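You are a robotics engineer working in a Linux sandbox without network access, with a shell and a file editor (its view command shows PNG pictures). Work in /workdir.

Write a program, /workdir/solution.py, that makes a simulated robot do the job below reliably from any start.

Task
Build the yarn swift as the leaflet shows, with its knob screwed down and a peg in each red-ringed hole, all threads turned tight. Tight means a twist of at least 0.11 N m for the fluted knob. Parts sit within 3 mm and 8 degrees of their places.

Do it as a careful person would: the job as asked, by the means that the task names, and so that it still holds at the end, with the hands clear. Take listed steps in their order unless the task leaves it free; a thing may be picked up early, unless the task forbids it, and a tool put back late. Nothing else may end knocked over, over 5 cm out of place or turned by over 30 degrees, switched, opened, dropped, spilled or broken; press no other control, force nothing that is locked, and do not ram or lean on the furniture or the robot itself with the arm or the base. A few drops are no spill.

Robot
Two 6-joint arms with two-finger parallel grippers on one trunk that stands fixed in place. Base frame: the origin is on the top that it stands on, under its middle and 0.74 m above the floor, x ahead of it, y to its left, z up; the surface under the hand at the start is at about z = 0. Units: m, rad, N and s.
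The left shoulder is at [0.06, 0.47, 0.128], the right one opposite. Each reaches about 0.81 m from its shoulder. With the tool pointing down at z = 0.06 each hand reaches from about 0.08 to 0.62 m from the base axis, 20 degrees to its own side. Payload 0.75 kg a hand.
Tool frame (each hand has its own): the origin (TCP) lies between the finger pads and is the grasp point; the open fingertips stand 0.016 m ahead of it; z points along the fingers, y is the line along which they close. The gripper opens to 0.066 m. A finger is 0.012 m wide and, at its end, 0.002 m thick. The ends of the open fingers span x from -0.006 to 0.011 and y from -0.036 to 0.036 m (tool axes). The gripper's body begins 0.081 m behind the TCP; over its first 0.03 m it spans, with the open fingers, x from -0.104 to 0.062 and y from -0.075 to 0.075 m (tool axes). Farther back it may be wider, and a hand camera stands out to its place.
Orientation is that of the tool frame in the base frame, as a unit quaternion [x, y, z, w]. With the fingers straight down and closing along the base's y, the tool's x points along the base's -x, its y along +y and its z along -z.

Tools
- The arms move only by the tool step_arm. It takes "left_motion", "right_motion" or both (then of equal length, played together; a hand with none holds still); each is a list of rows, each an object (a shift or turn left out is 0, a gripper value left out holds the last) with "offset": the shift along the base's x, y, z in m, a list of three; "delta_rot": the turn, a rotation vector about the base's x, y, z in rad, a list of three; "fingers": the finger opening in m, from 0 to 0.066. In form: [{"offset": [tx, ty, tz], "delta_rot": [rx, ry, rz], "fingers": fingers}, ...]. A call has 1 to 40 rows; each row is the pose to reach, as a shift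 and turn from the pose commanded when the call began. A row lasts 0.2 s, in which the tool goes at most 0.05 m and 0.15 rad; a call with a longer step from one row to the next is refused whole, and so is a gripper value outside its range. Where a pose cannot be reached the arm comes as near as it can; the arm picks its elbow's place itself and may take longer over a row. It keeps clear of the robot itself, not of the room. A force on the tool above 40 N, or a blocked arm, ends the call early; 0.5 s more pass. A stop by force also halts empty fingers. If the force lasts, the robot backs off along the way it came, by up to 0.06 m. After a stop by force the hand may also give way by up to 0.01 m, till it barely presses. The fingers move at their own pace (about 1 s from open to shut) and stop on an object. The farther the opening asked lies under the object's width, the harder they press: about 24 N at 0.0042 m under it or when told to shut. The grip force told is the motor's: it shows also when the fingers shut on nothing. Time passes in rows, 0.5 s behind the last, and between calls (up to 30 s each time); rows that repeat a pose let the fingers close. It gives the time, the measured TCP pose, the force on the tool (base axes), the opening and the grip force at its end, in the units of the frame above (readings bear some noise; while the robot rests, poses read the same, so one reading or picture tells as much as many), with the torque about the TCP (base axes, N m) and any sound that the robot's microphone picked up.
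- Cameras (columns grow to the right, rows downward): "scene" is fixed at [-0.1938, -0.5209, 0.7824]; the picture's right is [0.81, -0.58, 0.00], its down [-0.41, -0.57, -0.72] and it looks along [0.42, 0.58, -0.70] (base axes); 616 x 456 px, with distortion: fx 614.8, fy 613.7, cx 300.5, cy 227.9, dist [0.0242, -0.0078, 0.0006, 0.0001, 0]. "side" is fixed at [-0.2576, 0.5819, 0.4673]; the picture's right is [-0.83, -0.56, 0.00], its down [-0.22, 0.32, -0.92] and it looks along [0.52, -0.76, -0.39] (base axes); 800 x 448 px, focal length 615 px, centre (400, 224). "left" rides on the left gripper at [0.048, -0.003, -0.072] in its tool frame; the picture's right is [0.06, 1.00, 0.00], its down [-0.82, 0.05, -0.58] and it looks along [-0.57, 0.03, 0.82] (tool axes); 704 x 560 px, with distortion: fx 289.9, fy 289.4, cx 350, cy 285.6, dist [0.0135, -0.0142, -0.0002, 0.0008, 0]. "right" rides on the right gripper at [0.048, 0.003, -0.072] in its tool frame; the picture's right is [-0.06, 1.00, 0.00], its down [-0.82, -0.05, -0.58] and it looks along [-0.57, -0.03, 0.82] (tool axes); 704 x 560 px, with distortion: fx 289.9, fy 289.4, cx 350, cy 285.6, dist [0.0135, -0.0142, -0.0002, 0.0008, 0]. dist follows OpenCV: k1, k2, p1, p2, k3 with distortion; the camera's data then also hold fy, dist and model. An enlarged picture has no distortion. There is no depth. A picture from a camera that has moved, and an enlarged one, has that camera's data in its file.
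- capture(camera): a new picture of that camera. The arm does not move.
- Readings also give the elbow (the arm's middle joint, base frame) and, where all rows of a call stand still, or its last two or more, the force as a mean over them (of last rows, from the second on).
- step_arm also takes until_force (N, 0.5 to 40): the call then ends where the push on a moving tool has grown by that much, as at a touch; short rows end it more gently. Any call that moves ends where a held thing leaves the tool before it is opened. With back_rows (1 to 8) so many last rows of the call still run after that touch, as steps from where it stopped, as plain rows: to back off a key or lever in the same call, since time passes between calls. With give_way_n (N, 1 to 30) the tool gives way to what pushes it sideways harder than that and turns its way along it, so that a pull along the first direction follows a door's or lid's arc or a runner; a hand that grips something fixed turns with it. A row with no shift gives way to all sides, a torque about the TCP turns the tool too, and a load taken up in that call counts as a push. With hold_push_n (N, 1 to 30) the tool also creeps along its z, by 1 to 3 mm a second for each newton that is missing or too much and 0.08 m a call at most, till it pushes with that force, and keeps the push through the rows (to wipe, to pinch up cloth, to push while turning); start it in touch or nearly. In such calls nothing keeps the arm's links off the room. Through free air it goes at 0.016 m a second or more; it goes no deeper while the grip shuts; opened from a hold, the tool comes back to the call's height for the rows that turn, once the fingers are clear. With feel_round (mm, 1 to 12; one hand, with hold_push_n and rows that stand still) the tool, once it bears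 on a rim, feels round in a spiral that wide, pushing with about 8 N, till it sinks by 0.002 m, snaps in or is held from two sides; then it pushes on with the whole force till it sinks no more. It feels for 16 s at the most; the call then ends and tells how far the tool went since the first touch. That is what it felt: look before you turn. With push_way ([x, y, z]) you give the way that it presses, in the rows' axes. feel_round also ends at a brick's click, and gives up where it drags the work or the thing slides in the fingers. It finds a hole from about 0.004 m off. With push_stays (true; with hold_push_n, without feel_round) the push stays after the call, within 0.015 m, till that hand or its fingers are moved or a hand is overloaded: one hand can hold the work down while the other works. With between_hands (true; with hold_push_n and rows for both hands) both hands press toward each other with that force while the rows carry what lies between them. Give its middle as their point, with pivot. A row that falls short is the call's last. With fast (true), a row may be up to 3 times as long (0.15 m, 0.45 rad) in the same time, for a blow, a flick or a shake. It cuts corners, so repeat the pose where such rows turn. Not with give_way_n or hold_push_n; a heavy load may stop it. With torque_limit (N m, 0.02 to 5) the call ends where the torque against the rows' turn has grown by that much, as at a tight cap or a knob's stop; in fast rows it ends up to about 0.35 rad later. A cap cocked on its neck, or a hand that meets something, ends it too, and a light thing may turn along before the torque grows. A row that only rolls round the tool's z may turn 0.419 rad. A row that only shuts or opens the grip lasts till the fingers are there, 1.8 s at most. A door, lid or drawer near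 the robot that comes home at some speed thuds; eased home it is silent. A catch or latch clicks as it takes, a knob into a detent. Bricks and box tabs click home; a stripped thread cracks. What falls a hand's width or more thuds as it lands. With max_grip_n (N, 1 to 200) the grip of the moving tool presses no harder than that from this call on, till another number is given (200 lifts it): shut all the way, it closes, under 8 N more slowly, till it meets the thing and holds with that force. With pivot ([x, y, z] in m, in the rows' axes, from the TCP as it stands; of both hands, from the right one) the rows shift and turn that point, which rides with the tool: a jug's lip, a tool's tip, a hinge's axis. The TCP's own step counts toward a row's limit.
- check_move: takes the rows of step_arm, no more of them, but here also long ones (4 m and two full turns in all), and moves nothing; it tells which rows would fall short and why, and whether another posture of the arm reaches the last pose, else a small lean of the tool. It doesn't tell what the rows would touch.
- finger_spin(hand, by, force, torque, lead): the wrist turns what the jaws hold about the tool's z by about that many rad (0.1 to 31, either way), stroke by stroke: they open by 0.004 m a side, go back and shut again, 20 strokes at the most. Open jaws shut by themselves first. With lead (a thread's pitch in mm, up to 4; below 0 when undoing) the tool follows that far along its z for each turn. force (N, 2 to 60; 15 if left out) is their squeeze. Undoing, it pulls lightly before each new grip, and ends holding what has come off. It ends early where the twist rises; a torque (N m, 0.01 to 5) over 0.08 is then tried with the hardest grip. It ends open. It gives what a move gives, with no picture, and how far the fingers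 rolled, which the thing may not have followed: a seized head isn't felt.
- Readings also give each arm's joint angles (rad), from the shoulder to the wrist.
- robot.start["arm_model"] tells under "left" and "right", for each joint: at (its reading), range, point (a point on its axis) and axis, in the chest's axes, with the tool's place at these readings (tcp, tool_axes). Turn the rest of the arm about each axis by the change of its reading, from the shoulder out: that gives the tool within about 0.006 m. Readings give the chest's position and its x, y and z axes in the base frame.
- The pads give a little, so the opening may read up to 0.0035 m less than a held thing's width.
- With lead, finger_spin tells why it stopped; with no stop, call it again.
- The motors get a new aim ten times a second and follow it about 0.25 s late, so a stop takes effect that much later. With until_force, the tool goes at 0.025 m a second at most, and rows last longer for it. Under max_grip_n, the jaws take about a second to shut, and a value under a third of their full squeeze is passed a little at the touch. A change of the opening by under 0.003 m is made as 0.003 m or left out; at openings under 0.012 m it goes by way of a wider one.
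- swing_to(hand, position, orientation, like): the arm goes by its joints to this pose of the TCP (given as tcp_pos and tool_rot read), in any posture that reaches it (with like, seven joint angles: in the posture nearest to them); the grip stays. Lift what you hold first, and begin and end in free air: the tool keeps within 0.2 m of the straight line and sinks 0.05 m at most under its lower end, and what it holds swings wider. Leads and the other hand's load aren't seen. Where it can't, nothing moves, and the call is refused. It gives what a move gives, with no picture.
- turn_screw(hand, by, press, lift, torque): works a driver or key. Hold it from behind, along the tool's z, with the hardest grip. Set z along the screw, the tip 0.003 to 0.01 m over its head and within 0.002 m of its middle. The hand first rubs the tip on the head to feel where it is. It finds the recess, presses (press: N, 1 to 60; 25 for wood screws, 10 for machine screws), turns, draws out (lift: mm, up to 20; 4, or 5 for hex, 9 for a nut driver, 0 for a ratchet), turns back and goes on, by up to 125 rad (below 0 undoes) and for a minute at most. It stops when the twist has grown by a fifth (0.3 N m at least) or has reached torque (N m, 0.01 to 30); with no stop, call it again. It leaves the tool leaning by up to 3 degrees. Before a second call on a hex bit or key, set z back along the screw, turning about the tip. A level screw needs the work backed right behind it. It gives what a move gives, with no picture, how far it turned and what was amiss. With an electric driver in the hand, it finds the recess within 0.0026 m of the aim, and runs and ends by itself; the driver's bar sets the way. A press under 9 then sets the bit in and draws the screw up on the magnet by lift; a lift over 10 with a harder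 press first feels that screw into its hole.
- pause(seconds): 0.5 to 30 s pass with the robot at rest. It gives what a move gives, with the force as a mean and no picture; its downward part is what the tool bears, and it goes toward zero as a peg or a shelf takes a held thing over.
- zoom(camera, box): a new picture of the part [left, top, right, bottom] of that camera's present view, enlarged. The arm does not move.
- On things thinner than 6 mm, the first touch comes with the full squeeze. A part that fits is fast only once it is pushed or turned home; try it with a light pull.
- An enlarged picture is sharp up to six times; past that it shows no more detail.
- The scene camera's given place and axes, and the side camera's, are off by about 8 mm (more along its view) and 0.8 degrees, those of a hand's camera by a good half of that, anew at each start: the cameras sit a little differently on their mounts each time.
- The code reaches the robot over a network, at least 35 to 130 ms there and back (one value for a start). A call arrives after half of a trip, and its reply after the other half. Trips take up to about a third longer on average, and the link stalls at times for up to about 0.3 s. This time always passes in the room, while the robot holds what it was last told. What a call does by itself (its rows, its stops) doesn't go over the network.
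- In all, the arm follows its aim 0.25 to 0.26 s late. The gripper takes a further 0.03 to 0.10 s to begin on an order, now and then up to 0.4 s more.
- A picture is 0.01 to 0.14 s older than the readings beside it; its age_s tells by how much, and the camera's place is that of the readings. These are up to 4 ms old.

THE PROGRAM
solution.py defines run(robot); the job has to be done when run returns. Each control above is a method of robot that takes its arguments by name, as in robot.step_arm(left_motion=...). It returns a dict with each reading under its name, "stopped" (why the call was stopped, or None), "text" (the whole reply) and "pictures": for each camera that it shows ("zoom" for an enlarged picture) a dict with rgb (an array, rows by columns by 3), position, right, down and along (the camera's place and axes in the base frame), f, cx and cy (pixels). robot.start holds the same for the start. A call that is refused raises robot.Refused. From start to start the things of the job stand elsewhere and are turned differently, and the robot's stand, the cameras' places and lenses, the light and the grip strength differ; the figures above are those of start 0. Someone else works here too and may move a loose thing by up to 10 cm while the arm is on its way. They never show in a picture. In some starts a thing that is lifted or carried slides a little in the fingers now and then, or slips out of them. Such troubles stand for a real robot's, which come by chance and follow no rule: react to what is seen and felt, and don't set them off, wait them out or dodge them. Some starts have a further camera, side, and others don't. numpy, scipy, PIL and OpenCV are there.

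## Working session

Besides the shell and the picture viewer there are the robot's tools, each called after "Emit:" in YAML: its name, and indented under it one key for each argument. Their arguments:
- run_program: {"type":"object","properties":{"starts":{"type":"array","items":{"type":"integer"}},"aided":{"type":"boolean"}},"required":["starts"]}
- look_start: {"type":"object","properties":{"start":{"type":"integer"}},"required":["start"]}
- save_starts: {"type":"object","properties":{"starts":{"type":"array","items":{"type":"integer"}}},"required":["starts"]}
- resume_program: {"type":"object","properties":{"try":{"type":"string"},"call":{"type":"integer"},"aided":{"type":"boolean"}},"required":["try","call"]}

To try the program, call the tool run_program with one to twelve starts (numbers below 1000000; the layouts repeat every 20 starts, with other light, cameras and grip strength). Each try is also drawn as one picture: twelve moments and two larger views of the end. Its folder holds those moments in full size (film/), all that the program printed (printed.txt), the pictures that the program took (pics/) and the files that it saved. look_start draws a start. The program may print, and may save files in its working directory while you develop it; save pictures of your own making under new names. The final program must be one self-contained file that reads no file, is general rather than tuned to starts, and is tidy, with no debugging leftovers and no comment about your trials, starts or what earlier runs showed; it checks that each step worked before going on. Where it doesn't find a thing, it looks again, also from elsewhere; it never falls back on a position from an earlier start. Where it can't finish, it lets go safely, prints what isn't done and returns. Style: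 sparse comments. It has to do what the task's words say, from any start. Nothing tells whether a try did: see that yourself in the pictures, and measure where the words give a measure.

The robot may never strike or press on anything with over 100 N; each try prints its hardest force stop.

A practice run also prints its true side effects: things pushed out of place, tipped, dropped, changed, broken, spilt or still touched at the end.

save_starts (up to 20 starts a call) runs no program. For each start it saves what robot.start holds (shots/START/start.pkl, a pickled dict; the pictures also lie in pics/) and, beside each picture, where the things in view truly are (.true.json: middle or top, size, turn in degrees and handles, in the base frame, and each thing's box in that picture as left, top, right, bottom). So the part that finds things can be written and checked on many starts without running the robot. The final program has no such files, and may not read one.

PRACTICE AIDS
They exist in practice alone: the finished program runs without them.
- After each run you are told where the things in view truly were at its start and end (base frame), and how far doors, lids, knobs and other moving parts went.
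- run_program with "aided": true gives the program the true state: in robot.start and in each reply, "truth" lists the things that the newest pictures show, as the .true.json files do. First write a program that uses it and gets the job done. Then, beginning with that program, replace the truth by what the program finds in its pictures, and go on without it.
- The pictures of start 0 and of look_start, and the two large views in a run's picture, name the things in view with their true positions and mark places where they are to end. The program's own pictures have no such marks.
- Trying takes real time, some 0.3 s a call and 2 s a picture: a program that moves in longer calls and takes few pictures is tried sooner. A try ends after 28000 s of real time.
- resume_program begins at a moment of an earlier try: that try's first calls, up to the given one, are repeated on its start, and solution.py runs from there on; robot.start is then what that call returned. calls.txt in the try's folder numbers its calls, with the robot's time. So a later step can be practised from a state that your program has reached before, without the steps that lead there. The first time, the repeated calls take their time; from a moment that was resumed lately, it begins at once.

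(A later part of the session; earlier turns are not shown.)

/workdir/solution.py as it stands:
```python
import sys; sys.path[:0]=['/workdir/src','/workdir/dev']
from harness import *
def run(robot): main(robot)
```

Emit:
run_program:
  starts: [162,168,153,149,150,151,152,154,155,157,165,160]

```text
start 162: the program ran to its end; ended at 797 s after 388 calls; force stops 0; side effects: none; picture: runs/040_start162/film.png
truly, at the start (base frame, m): swift base middle [0.35, 0.0, 0.044], turned -90.0 degrees; thick bearing washer middle [0.345, 0.183, 0.013], turned -17.0 degrees; brown swift arm middle [0.235, 0.0, 0.017], turned -90.0 degrees; pale swift arm middle [0.475, 0.0, 0.017], turned -90.0 degrees; skein peg middle [0.395, -0.23, 0.063], turned -90.0 degrees; skein peg middle [0.395, 0.23, 0.063], turned -90.0 degrees; skein peg middle [0.305, -0.23, 0.063], turned -90.0 degrees; skein peg middle [0.305, 0.23, 0.063], turned -90.0 degrees; fluted knob middle [0.39, -0.108, 0.02], turned -112.0 degrees; green felt board middle [0.36, 0.0, 0.013], turned -90.0 degrees; swift leaflet middle [0.63, 0.0, 0.133], turned -90.0 degrees
truly, at the end (base frame, m): swift base middle [0.35, 0.0, 0.044], turned -90.0 degrees; thick bearing washer middle [0.35, 0.0, 0.047], turned -141.0 degrees; brown swift arm middle [0.351, 0.0, 0.059], turned -106.0 degrees; pale swift arm middle [0.351, 0.0, 0.059], turned -15.0 degrees; skein peg middle [0.318, -0.12, 0.105], turned -61.0 degrees; skein peg middle [0.23, 0.032, 0.107], turned -120.0 degrees; skein peg middle [0.472, -0.032, 0.103], turned -89.0 degrees; skein peg middle [0.385, 0.121, 0.105], turned -90.0 degrees; fluted knob middle [0.35, 0.0, 0.079], turned -111.0 degrees
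{pal F0.52 [473, 2, 15]}
washer l c6 t20 @15: 32 23 11 6 1 r-0 r5 ![the washer has not gone home L16]
washer r c5 t10 @48: <slid [-1, 0, 5] [0, 1, 0] L19> 34 31 20 8 3 0 r-0 r-0
brown r c4 t10 @83: 26 24 19 17 r0 r0
pale l c2 t20 @111: 18 15 10 8 r-0 r-0
knob r c6 t0 @142: grip [ 1.2 -0.2] 1 9 k8.6 k7.9 k6.5 k5.5 k4.6 k3.8 k2.7 k1.6 ~16 ~16 ~15 ~18 ~19 ~21 ~18 ~13 ~36
peg r c1 t30 @260: 13 13 13 11 6 1 r0 r1
peg l c0 t0 @301: 13 9 3 1 r0 r1
peg r c0 t0 @328: 11 6 2 0 r-0 r-1
peg l c0 t0 @357: 11 7 2 1 r-0 r1
left: 0 calls 389

start 168: the program ran to its end; ended at 708 s after 369 calls; force stops 0; side effects: none; picture: runs/040_start168/film.png
truly, at the start (base frame, m): swift base middle [0.246, 0.028, 0.044], turned 104.0 degrees; thick bearing washer middle [0.248, 0.26, 0.013], turned -105.0 degrees; brown swift arm middle [0.135, 0.05, 0.017], turned -90.0 degrees; pale swift arm middle [0.375, 0.05, 0.017], turned -90.0 degrees; skein peg middle [0.295, -0.18, 0.063], turned -90.0 degrees; skein peg middle [0.295, 0.28, 0.063], turned -90.0 degrees; skein peg middle [0.205, -0.18, 0.063], turned -90.0 degrees; skein peg middle [0.205, 0.28, 0.063], turned -90.0 degrees; fluted knob middle [0.25, -0.1, 0.02], turned -90.0 degrees; swift leaflet middle [0.53, 0.05, 0.133], turned -90.0 degrees; green felt board middle [0.26, 0.05, 0.013], turned -90.0 degrees
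truly, at the end (base frame, m): swift base middle [0.246, 0.027, 0.044], turned 103.0 degrees; thick bearing washer middle [0.247, 0.027, 0.047], turned 15.0 degrees; brown swift arm middle [0.245, 0.027, 0.059], turned -58.0 degrees; pale swift arm middle [0.245, 0.027, 0.059], turned 31.0 degrees; skein peg middle [0.138, -0.038, 0.103], turned -50.0 degrees; skein peg middle [0.352, 0.091, 0.107], turned -114.0 degrees; skein peg middle [0.312, -0.08, 0.105], turned -91.0 degrees; skein peg middle [0.18, 0.133, 0.105], turned -109.0 degrees; fluted knob middle [0.246, 0.027, 0.079], turned -41.0 degrees
washer l c7 t0 @19: 34 22 9 5 1 r-0 r0
brown l c7 t0 @47: 26 21 16 r-0 r-0
pale l c2 t10 @71: 18 14 10 8 r8 r-1 r-0 TURN30
knob r c7 t0 @111: grip [2. 0.] 0 10 9 k8.4 k7.3 k6.7 k5.3 k4.5 k3.3 k2.6 ~22 ~16 ~18 ~21
peg r c0 t0 @208: 12 6 3 1 r1 r-2
peg r c0 t0 @234: 13 13 13 13 14 10 5 1 r1 r1
peg l c0 t0 @282: 13 13 8 3 1 r-0 r1
peg l c0 t0 @316: 12 12 13 12 8 4 1 r-1 r-1
left: 0 calls 370

start 153: the program ran to its end; ended at 761 s after 379 calls; force stops 0; side effects: none; picture: runs/040_start153/film.png
truly, at the start (base frame, m): swift base middle [0.346, -0.023, 0.044], turned 7.0 degrees; thick bearing washer middle [0.412, 0.146, 0.013], turned -151.0 degrees; brown swift arm middle [0.235, 0.0, 0.017], turned -90.0 degrees; pale swift arm middle [0.475, 0.0, 0.017], turned -90.0 degrees; skein peg middle [0.395, -0.23, 0.063], turned -90.0 degrees; skein peg middle [0.395, 0.23, 0.063], turned -90.0 degrees; skein peg middle [0.305, -0.23, 0.063], turned -90.0 degrees; skein peg middle [0.305, 0.23, 0.063], turned -90.0 degrees; fluted knob middle [0.359, -0.145, 0.02], turned 158.0 degrees; green felt board middle [0.36, 0.0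, 0.013], turned -90.0 degrees; swift leaflet middle [0.63, -0.02, 0.133], turned -90.0 degrees
truly, at the end (base frame, m): swift base middle [0.346, -0.024, 0.044], turned 7.0 degrees; thick bearing washer middle [0.346, -0.023, 0.047], turned -135.0 degrees; brown swift arm middle [0.346, -0.023, 0.059], turned -62.0 degrees; pale swift arm middle [0.346, -0.023, 0.059], turned -154.0 degrees; skein peg middle [0.234, -0.079, 0.105], turned -50.0 degrees; skein peg middle [0.288, 0.087, 0.105], turned -119.0 degrees; skein peg middle [0.405, -0.134, 0.105], turned -89.0 degrees; skein peg middle [0.458, 0.032, 0.105], turned -91.0 degrees; fluted knob middle [0.346, -0.024, 0.079], turned 97.0 degrees
{pal F0.52 [469, -2, 9]}
washer l c5 t10 @14: 31 21 9 4 0 r0 r0
brown r c8 t10 @45: 26 24 20 15 r0 r-0
pale r c2 t20 @74: 18 16 10 8 r-1 r-0 TURN15
knob r c7 t0 @118: grip [ 0.8 -0.2] 2 9 k8.5 k7.9 k6.6 k5.4 k4.5 k3.3 k2.4 k1.3 ~12 ~15 ~16 ~15 ~20 ~18 ~16 ~18 ~15 ~20 ~22
peg l c1 t20 @228: 11 7 0 r-0 r-0
peg r c0 t0 @259: <slid [-3, 0, 4] [0, -1, 0] L70> 12 7 2 0 r0 r-0
peg l c0 t0 @286: 13 13 13 13 10 5 1 r-1 r-1
peg r c0 t0 @331: 13 13 11 8 2 1 r0 r0
left: 0 calls 380

start 149: the program ran to its end; ended at 754 s after 371 calls; force stops 0; side effects: none; picture: runs/040_start149/film.png
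truly, at the start (base frame, m): swift base middle [0.35, 0.05, 0.044], turned -90.0 degrees; thick bearing washer middle [0.41, 0.155, 0.013], turned -175.0 degrees; brown swift arm middle [0.204, -0.019, 0.017], turned 93.0 degrees; pale swift arm middle [0.475, 0.05, 0.017], turned -90.0 degrees; skein peg middle [0.395, -0.18, 0.063], turned -90.0 degrees; skein peg middle [0.395, 0.28, 0.063], turned -90.0 degrees; skein peg middle [0.305, -0.18, 0.063], turned -90.0 degrees; skein peg middle [0.305, 0.28, 0.063], turned -90.0 degrees; fluted knob middle [0.414, -0.079, 0.02], turned 161.0 degrees; green felt board middle [0.36, 0.05, 0.013], turned -90.0 degrees; swift leaflet middle [0.635, 0.058, 0.133], turned -90.0 degrees
truly, at the end (base frame, m): swift base middle [0.348, 0.051, 0.044], turned -91.0 degrees; thick bearing washer middle [0.349, 0.051, 0.047], turned 175.0 degrees; brown swift arm middle [0.348, 0.051, 0.059], turned 88.0 degrees; pale swift arm middle [0.348, 0.051, 0.059], turned -2.0 degrees; skein peg middle [0.344, -0.074, 0.105], turned -90.0 degrees; skein peg middle [0.472, 0.047, 0.107], turned -105.0 degrees; skein peg middle [0.222, 0.055, 0.103], turned -59.0 degrees; skein peg middle [0.352, 0.176, 0.105], turned -90.0 degrees; fluted knob middle [0.348, 0.051, 0.079], turned 97.0 degrees
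washer l c4 t0 @15: 34 30 25 <slid [0, 0, -3] [0, -3, 0] L13> 13 7 3 3 r0 r0
brown l c2 t0 @48: 26 24 19 15 r0 r0
pale l c2 t10 @76: 18 16 10 9 r-0 r-0
knob r c1 t0 @105: 16 3 -0
knob l c5 t0 @125: <slid [-3, 0, 0] [0, 1, 0] L51> grip [-2.1  0.1] 2 9 k8.6 k7.4 k6.6 k5.5 k4.6 k3.5 k2.5 k1.4 ~11 ~16 ~16 ~16 ~20 ~16 ~16 ~12 ~32
peg l c1 t20 @240: 10 7 2 1 r-1 r-0
peg r c1 t10 @273: 10 6 1 r1 r0
peg l c0 t0 @298: 13 13 12 6 2 -0 r-0 r2
peg r c0 t0 @341: 11 6 2 0 r0 r-1
left: 0 calls 372

start 150: the program ran to its end; ended at 782 s after 426 calls; force stops 0; side effects: none; picture: runs/040_start150/film.png
truly, at the start (base frame, m): swift base middle [0.3, -0.05, 0.044], turned -90.0 degrees; thick bearing washer middle [0.351, 0.05, 0.013], turned 85.0 degrees; brown swift arm middle [0.132, -0.043, 0.014], turned -84.0 degrees; pale swift arm middle [0.425, -0.05, 0.017], turned -90.0 degrees; skein peg middle [0.345, -0.28, 0.063], turned -90.0 degrees; skein peg middle [0.345, 0.18, 0.063], turned -90.0 degrees; skein peg middle [0.255, -0.28, 0.063], turned -90.0 degrees; skein peg middle [0.255, 0.18, 0.063], turned -90.0 degrees; fluted knob middle [0.316, -0.172, 0.02], turned -80.0 degrees
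truly, at the end (base frame, m): swift base middle [0.3, -0.05, 0.044], turned -90.0 degrees; thick bearing washer middle [0.3, -0.05, 0.047], turned 67.0 degrees; brown swift arm middle [0.3, -0.05, 0.059], turned -109.0 degrees; pale swift arm middle [0.301, -0.05, 0.059], turned 162.0 degrees; skein peg middle [0.26, -0.168, 0.105], turned -61.0 degrees; skein peg middle [0.182, -0.011, 0.107], turned -120.0 degrees; skein peg middle [0.42, -0.09, 0.103], turned -100.0 degrees; skein peg middle [0.341, 0.068, 0.105], turned -93.0 degrees; fluted knob middle [0.3, -0.05, 0.079], turned -9.0 degrees
washer l c5 t10 @17: 32 21 9 4 2 r0 r0
brown r c5 t0 @46: <slid [0, 0, 3] [0, 3, 0] L21> 25 20 15 r0 r-0
pale r c2 t10 @75: 17 12 8 r-1 r-0
knob r c6 t0 @102: grip [ 2.2 -0. ] 0 9 k8.3 k7.3 k6.4 k5.3 k4.2 k3.4 k2.2 ~15 ~14 ~16 ~16 ~15 ~16 ~21
peg r c0 t10 @196: 12 12 8 2 1 r0 r1
peg l c0 t10 @228: 13 13 14 14 15 13 13 14 15 15 15 14 14 13 11 6 1 r-0 r1
peg r c0 t0 @364: 11 6 1 r-0 r-0
peg l c0 t0 @391: 10 6 2 0 r-0 r1
left: 0 calls 427

start 151: the program ran to its end; ended at 604 s after 309 calls; force stops 0; side effects: none; picture: runs/040_start151/film.png
truly, at the start (base frame, m): swift base middle [0.35, -0.05, 0.044], turned -90.0 degrees; thick bearing washer middle [0.409, 0.063, 0.013], turned 101.0 degrees; brown swift arm middle [0.249, 0.259, 0.015], turned 94.0 degrees; pale swift arm middle [0.475, -0.05, 0.017], turned -90.0 degrees; skein peg middle [0.395, -0.28, 0.063], turned -90.0 degrees; skein peg middle [0.395, 0.18, 0.063], turned -90.0 degrees; skein peg middle [0.305, -0.28, 0.063], turned -90.0 degrees; skein peg middle [0.305, 0.18, 0.063], turned -90.0 degrees; fluted knob middle [0.468, -0.263, 0.02], turned -67.0 degrees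; green felt board middle [0.36, -0.05, 0.013], turned -90.0 degrees; swift leaflet middle [0.632, -0.067, 0.133], turned -90.0 degrees
truly, at the end (base frame, m): swift base middle [0.35, -0.051, 0.044], turned -90.0 degrees; thick bearing washer middle [0.35, -0.051, 0.047], turned 127.0 degrees; brown swift arm middle [0.349, -0.051, 0.059], turned 104.0 degrees; pale swift arm middle [0.349, -0.051, 0.059], turned -166.0 degrees; skein peg middle [0.381, -0.172, 0.105], turned -75.0 degrees; skein peg middle [0.319, 0.07, 0.105], turned -105.0 degrees; skein peg middle [0.47, -0.021, 0.107], turned -90.0 degrees; skein peg middle [0.227, -0.082, 0.103], turned -110.0 degrees; fluted knob middle [0.35, -0.051, 0.079], turned 22.0 degrees
{was F0.50 [311, -248, 9]} {was F0.47 [311, -248, 9]}
washer l c5 t20 @17: 32 22 11 5 2 r0 r0
brown l c4 t10 @46: <slid [1, 0, 4] [0, 3, 0] L20> 27 24 18 17 r0 r0
pale r c2 t10 @73: 17 12 8 r-1 r-1
knob r c4 t0 @101: grip [ 1.4 -0. ] 2 10 9 k7.8 k7.1 k6.0 k5.1 k4.1 k3.0 k1.8 ~8 ~11 ~15 ~12 ~16 ~16 ~15 ~16 ~16 ~17 ~17 ~33
peg r c1 t30 @200: 11 6 2 0 r-0 r-0
peg l c1 t20 @227: 11 6 1 r-0 r1
peg l c0 t0 @252: 11 7 2 -0 r-0 r-0
peg r c0 t0 @278: 11 7 2 0 r0 r-0
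left: 0 calls 310

start 152: the program ran to its end; ended at 831 s after 418 calls; force stops 0; side effects: none; picture: runs/040_start152/film.png
truly, at the start (base frame, m): swift base middle [0.367, 0.08, 0.044], turned 90.0 degrees; thick bearing washer middle [0.465, 0.276, 0.013], turned 17.0 degrees; brown swift arm middle [0.18, 0.18, 0.016], turned -69.0 degrees; pale swift arm middle [0.469, 0.052, 0.017], turned -89.0 degrees; skein peg middle [0.393, -0.179, 0.063], turned -89.0 degrees; skein peg middle [0.384, 0.28, 0.063], turned -89.0 degrees; skein peg middle [0.303, -0.181, 0.063], turned -89.0 degrees; skein peg middle [0.294, 0.279, 0.063], turned -89.0 degrees; fluted knob middle [0.411, -0.116, 0.02], turned 8.0 degrees; green felt board middle [0.354, 0.05, 0.013], turned -89.0 degrees; swift leaflet middle [0.63, 0.05, 0.133], turned -90.0 degrees
truly, at the end (base frame, m): swift base middle [0.364, 0.08, 0.044], turned 87.0 degrees; thick bearing washer middle [0.364, 0.081, 0.047], turned -9.0 degrees; brown swift arm middle [0.363, 0.081, 0.059], turned -108.0 degrees; pale swift arm middle [0.363, 0.081, 0.059], turned -18.0 degrees; skein peg middle [0.324, -0.038, 0.105], turned -60.0 degrees; skein peg middle [0.402, 0.2, 0.105], turned -89.0 degrees; skein peg middle [0.244, 0.119, 0.105], turned -59.0 degrees; skein peg middle [0.482, 0.043, 0.105], turned -105.0 degrees; fluted knob middle [0.364, 0.08, 0.079], turned 21.0 degrees
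{pal F0.48 [472, 52, 9]}
washer l c4 t0 @15: 34 31 20 7 2 r-0 r-1
brown l c7 t0 @48: 25 19 16 r-0 r-0
pale l c6 t20 @75: 17 12 8 r-1 r-1
knob r c2 t10 @106: 13 9 4 0
knob l c4 t0 @129: grip [ 0.  -0.1] 1 9 k8.5 k7.4 k7.3 k5.3 k4.4 k3.3 k2.3 k1.3 ~16 ~15 ~18 ~20 ~15 ~19 ~18 ~18 ~18 ~47
peg r c1 t30 @245: 14 11 6 4 r1 r1
peg l c1 t30 @292: 13 10 6 1 r-0 r-1
peg r c0 t10 @333: 13 12 13 13 11 7 2 1 r1 r-0
peg l c0 t0 @385: 12 10 5 0 r-0 r1
left: 0 calls 419

start 154: the program ran to its end; ended at 797 s after 394 calls; force stops 0; side effects: none; picture: runs/040_start154/film.png
truly, at the start (base frame, m): swift base middle [0.35, 0.05, 0.044], turned -90.0 degrees; thick bearing washer middle [0.392, 0.22, 0.013], turned 70.0 degrees; brown swift arm middle [0.223, 0.308, 0.017], turned -83.0 degrees; pale swift arm middle [0.476, 0.004, 0.017], turned -90.0 degrees; skein peg middle [0.395, -0.18, 0.063], turned -90.0 degrees; skein peg middle [0.395, 0.28, 0.063], turned -90.0 degrees; skein peg middle [0.305, -0.18, 0.063], turned -90.0 degrees; skein peg middle [0.305, 0.28, 0.063], turned -90.0 degrees; fluted knob middle [0.39, -0.071, 0.02], turned 40.0 degrees; green felt board middle [0.36, 0.05, 0.013], turned -90.0 degrees; swift leaflet middle [0.63, 0.05, 0.133], turned -90.0 degrees
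truly, at the end (base frame, m): swift base middle [0.35, 0.05, 0.044], turned -90.0 degrees; thick bearing washer middle [0.35, 0.05, 0.047], turned -39.0 degrees; brown swift arm middle [0.349, 0.05, 0.059], turned -119.0 degrees; pale swift arm middle [0.349, 0.05, 0.059], turned -27.0 degrees; skein peg middle [0.289, -0.06, 0.105], turned -75.0 degrees; skein peg middle [0.238, 0.108, 0.103], turned -119.0 degrees; skein peg middle [0.46, -0.008, 0.107], turned -84.0 degrees; skein peg middle [0.409, 0.159, 0.105], turned -105.0 degrees; fluted knob middle [0.35, 0.05, 0.079], turned 99.0 degrees
{bro F0.56 [231, 306, 9]} {pal F0.59 [488, 5, 7]}
washer l c5 t10 @14: 34 25 24 r1 r1
brown l c3 t0 @43: 25 21 16 r0 r0
pale l c2 t20 @69: 16 12 8 r-1 r-0
knob r c1 t0 @96: 14 10 6 0
knob l c3 t0 @118: grip [0.9 0.1] 1 9 k8.2 k8.8 k7.8 k6.7 k4.5 k3.5 k2.3 ~19 ~17 ~20 ~20 ~20 ~37
peg r c1 t30 @217: 12 11 7 3 1 r1 r0
peg l c0 t0 @262: 14 15 14 15 7 4 2 2 r2 r2
peg l c0 t0 @328: 13 11 6 1 r-0 r1
peg r c0 t0 @365: 10 6 1 r-1 r-1
left: 0 calls 395

start 155: the program ran to its end; ended at 821 s after 392 calls; force stops 0; side effects: none; picture: runs/040_start155/film.png
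truly, at the start (base frame, m): swift base middle [0.352, 0.122, 0.044], turned -99.0 degrees; thick bearing washer middle [0.453, 0.252, 0.013], turned -26.0 degrees; brown swift arm middle [0.197, 0.166, 0.017], turned 78.0 degrees; pale swift arm middle [0.472, 0.044, 0.017], turned 90.0 degrees; skein peg middle [0.39, -0.128, 0.063], turned -88.0 degrees; skein peg middle [0.375, 0.332, 0.063], turned -88.0 degrees; skein peg middle [0.3, -0.131, 0.063], turned -88.0 degrees; skein peg middle [0.285, 0.329, 0.063], turned -88.0 degrees; fluted knob middle [0.397, -0.054, 0.02], turned -9.0 degrees; green felt board middle [0.348, 0.101, 0.013], turned -88.0 degrees; swift leaflet middle [0.63, 0.05, 0.133], turned -90.0 degrees
truly, at the end (base frame, m): swift base middle [0.351, 0.124, 0.044], turned -101.0 degrees; thick bearing washer middle [0.351, 0.124, 0.047], turned -34.0 degrees; brown swift arm middle [0.351, 0.123, 0.059], turned 84.0 degrees; pale swift arm middle [0.351, 0.124, 0.059], turned 174.0 degrees; skein peg middle [0.339, -0.001, 0.105], turned -77.0 degrees; skein peg middle [0.228, 0.137, 0.107], turned -106.0 degrees; skein peg middle [0.476, 0.111, 0.103], turned -57.0 degrees; skein peg middle [0.363, 0.248, 0.105], turned -91.0 degrees; fluted knob middle [0.351, 0.124, 0.079], turned 92.0 degrees
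washer l c4 t0 @15: 33 21 10 5 0 r-0 r-0
brown l c2 t0 @46: 25 20 17 r0 r0
pale l c1 t10 @70: ![the pale bar is not where it was L29] {pal l0.33 [465, 55, 10]} {pal F0.72 [466, 55, 9]}
pale l c1 t10 @83: 18 13 8 r-0 r-0
knob r c1 t0 @115: 16 4 -0 ![the knob is out of reach L49]
knob l c3 t10 @140: ![the knob is not where it was L51] {kno l0.52 [297, 18, 9]} TURN30
knob l c5 t0 @158: grip [ 0.2 -0. ] 2 11 8 k8.1 k7.6 k6.5 k5.5 k4.4 k3.4 k2.6 ~18 ~13 ~17 ~14 ~17 ~15 ~35
peg l c2 t30 @260: 13 12 11 6 2 -0 r-1 r0
peg r c1 t20 @309: 11 8 2 -2 r-5 r-1
peg l c0 t0 @339: 11 8 7 1 r0 r2
peg l c0 t0 @367: 11 6 1 r-1 r1
left: 0 calls 393

start 157: the program ran to its end; ended at 737 s after 368 calls; force stops 0; side effects: none; picture: runs/040_start157/film.png
truly, at the start (base frame, m): swift base middle [0.296, 0.056, 0.044], turned -90.0 degrees; thick bearing washer middle [0.317, 0.162, 0.013], turned 22.0 degrees; brown swift arm middle [0.138, 0.139, 0.017], turned -74.0 degrees; pale swift arm middle [0.421, 0.057, 0.017], turned -90.0 degrees; skein peg middle [0.343, -0.174, 0.063], turned -90.0 degrees; skein peg middle [0.34, 0.286, 0.063], turned -90.0 degrees; skein peg middle [0.253, -0.174, 0.063], turned -90.0 degrees; skein peg middle [0.25, 0.286, 0.063], turned -90.0 degrees; fluted knob middle [0.297, -0.094, 0.02], turned -90.0 degrees; green felt board middle [0.306, 0.056, 0.013], turned -90.0 degrees; swift leaflet middle [0.582, 0.061, 0.133], turned -90.0 degrees
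truly, at the end (base frame, m): swift base middle [0.296, 0.057, 0.044], turned -90.0 degrees; brown swift arm middle [0.297, 0.057, 0.059], turned -64.0 degrees; pale swift arm middle [0.297, 0.057, 0.059], turned 25.0 degrees; skein peg middle [0.351, -0.055, 0.105], turned -76.0 degrees; skein peg middle [0.41, 0.111, 0.105], turned -90.0 degrees; skein peg middle [0.183, 0.003, 0.105], turned -75.0 degrees; skein peg middle [0.242, 0.169, 0.105], turned -106.0 degrees; fluted knob middle [0.296, 0.057, 0.079], turned -96.0 degrees; wing nut middle [0.27, -0.481, -0.147], turned -90.0 degrees; wing nut middle [0.328, -0.481, -0.147], turned -90.0 degrees; wing nut middle [0.386, -0.481, -0.147], turned -90.0 degrees; wing nut middle [0.444, -0.481, -0.147], turned -90.0 degrees; forked rest middle [0.515, -0.484, -0.134], turned -90.0 degrees
{was F0.35 [299, 47, 39]}
washer l c4 t0 @17: 34 31 19 ![stopped in row 7 (left hand): the held thing left the tool; the commanded pose is now the measured one L12] {was l0.87 [296, 59, 43]}
brown l c7 t0 @44: 26 21 14 r-0 r0
pale l c2 t10 @68: 17 13 8 r-0 r-0 TURN30
knob r c2 t20 @103: 16 3 -1
knob l c5 t0 @124: grip [-1.6  0. ] 0 9 k8.2 k7.3 k6.3 k5.1 k4.2 k3.3 k2.3 ~14 ~14 ~15 ~16 ~18 ~15 ~34
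peg r c0 t10 @222: 13 13 10 7 1 r-0 r-0
peg l c0 t0 @259: 13 13 11 5 1 r-0 r1
peg l c0 t0 @309: 12 10 4 0 r-1 r1
peg r c0 t0 @334: 12 7 2 -0 r-0 r0
left: 0 calls 369

start 165: the program ran to its end; ended at 788 s after 384 calls; force stops 0; side effects: none; picture: runs/040_start165/film.png
truly, at the start (base frame, m): swift base middle [0.35, 0.05, 0.044], turned -90.0 degrees; thick bearing washer middle [0.394, 0.221, 0.013], turned 37.0 degrees; brown swift arm middle [0.248, 0.244, 0.017], turned -89.0 degrees; pale swift arm middle [0.475, 0.05, 0.017], turned -90.0 degrees; skein peg middle [0.395, -0.18, 0.063], turned -90.0 degrees; skein peg middle [0.395, 0.28, 0.063], turned -90.0 degrees; skein peg middle [0.305, -0.18, 0.063], turned -90.0 degrees; skein peg middle [0.305, 0.28, 0.063], turned -90.0 degrees; fluted knob middle [0.378, -0.118, 0.02], turned -70.0 degrees; green felt board middle [0.36, 0.05, 0.013], turned -90.0 degrees; swift leaflet middle [0.63, 0.05, 0.133], turned -90.0 degrees
truly, at the end (base frame, m): swift base middle [0.349, 0.051, 0.044], turned -90.0 degrees; thick bearing washer middle [0.349, 0.051, 0.047], turned -38.0 degrees; brown swift arm middle [0.348, 0.05, 0.059], turned -105.0 degrees; pale swift arm middle [0.349, 0.051, 0.059], turned -15.0 degrees; skein peg middle [0.316, -0.071, 0.105], turned -74.0 degrees; skein peg middle [0.469, 0.018, 0.105], turned -105.0 degrees; skein peg middle [0.228, 0.083, 0.105], turned -49.0 degrees; skein peg middle [0.381, 0.172, 0.105], turned -105.0 degrees; fluted knob middle [0.349, 0.051, 0.079], turned -67.0 degrees
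{pal F0.51 [484, 39, 9]}
washer l c5 t10 @17: 34 25 10 5 2 r0 r0
brown l c3 t0 @49: 26 23 19 17 r-0 r0
pale l c2 t10 @77: ![stopped in row 6 (left hand): the held thing left the tool; the commanded pose is now the measured one L30] {pal l0.44 [479, 50, 8]} {pal F0.50 [479, 51, 9]} {pal F0.51 [479, 49, 9]}
pale l c2 t10 @95: <slid [0, 0, 3] [0, 2, 0] L36> 18 13 8 r-1 r-1
knob r c2 t10 @126: <slid [4, 0, 0] [0, -3, 0] L46> 15 4 4
knob l c4 t0 @147: grip [1.  0.1] 1 9 k8.3 k7.6 k6.4 k5.4 k4.4 k3.6 k2.2 ~14 ~15 ~18 ~19 ~18 ~19 ~17 ~25
peg l c2 t30 @245: 11 7 1 r-0 r0
peg r c1 t20 @272: 15 14 6 4 r0 r1
peg l c0 t0 @326: 12 7 1 r0 r1
peg r c0 t0 @353: 9 6 1 r0 r-0
left: 0 calls 385

start 160: the program ran to its end; ended at 687 s after 338 calls; force stops 0; side effects: none; picture: runs/040_start160/film.png
truly, at the start (base frame, m): swift base middle [0.25, 0.0, 0.044], turned -90.0 degrees; thick bearing washer middle [0.247, 0.104, 0.013], turned 97.0 degrees; brown swift arm middle [0.135, 0.0, 0.017], turned -90.0 degrees; pale swift arm middle [0.36, -0.042, 0.017], turned 93.0 degrees; skein peg middle [0.295, -0.23, 0.063], turned -90.0 degrees; skein peg middle [0.295, 0.23, 0.063], turned -90.0 degrees; skein peg middle [0.205, -0.23, 0.063], turned -90.0 degrees; skein peg middle [0.205, 0.23, 0.063], turned -90.0 degrees; fluted knob middle [0.285, -0.157, 0.02], turned 104.0 degrees; green felt board middle [0.26, 0.0, 0.013], turned -90.0 degrees; swift leaflet middle [0.53, 0.0, 0.133], turned -90.0 degrees
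truly, at the end (base frame, m): swift base middle [0.249, -0.002, 0.044], turned -89.0 degrees; thick bearing washer middle [0.248, -0.002, 0.047], turned 83.0 degrees; brown swift arm middle [0.249, -0.002, 0.059], turned -105.0 degrees; pale swift arm middle [0.249, -0.002, 0.059], turned -16.0 degrees; skein peg middle [0.217, -0.123, 0.105], turned -45.0 degrees; skein peg middle [0.13, 0.032, 0.107], turned -120.0 degrees; skein peg middle [0.37, -0.035, 0.103], turned -88.0 degrees; skein peg middle [0.282, 0.119, 0.105], turned -90.0 degrees; fluted knob middle [0.249, -0.002, 0.079], turned 71.0 degrees
{pal F0.53 [377, -48, 9]} {bro l0.34 [133, 252, 8]} {bro l0.64 [133, 2, 9]}
washer l c4 t0 @24: 32 21 9 4 1 r0 r0
brown r c4 t0 @59: 26 23 18 17 r-0 r-0
pale r c2 t10 @87: 16 14 8 r-1 r-0
knob r c4 t0 @117: <slid [-3, 0, 0] [0, 0, 0] L46> grip [-2.2 -0. ] 0 8 k8.3 k7.3 k6.2 k5.3 k4.2 k3.4 k2.3 ~16 ~18 ~20 ~18 ~22
peg r c0 t10 @208: 13 13 13 10 5 3 r0 r-1
peg l c0 t0 @249: 11 6 2 1 r0 r1
peg r c0 t0 @276: 12 12 10 6 -0 r-1 r-1
peg l c0 t0 @310: 12 7 1 r-0 r1
left: 0 calls 339
```

```bash
cd /workdir; ls; wc -l src/*.py; cat dev/build.py
```

```text
dev
mont.py
pics
runs
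shots
solution.py
src
src_v1
src_v2
src_v3
src_v4
src_v5
src_v6
start0
   156 src/a_geom.py
   194 src/b_shape.py
    81 src/c_parts.py
   163 src/d_fit.py
   180 src/e_hand.py
   207 src/f_bench.py
   248 src/g_plan.py
   205 src/h_work.py
   301 src/i_find.py
   309 src/j_job.py
  2044 total
"""Concatenates src/*.py into one file."""
import glob,re,sys
parts=[]
for f in sorted(glob.glob('/workdir/src/*.py')):
    s=open(f).read()
    s=re.sub(r'^from [a-j]_\w+ import \*\n+','',s)
    s=s.replace("    def note(self, *words):\n        pass\n\n","")
    s=''.join(l for l in s.splitlines(True) if not l.strip().startswith('self.note('))
    parts.append(s.strip('\n'))
head='''"""Builds the yarn swift: washer, brown bar, pale bar, knob, four pegs.

Shapes of the parts are fitted to the edges in the pictures. Each picture of a hand's camera corrects the map, the
true pose of that hand and the place of the part in its fingers.
"""
'''
open(sys.argv[1] if sys.argv[1:] else '/workdir/solution.py','w').write(head+'\n\n\n'.join(parts)+'\n')
```

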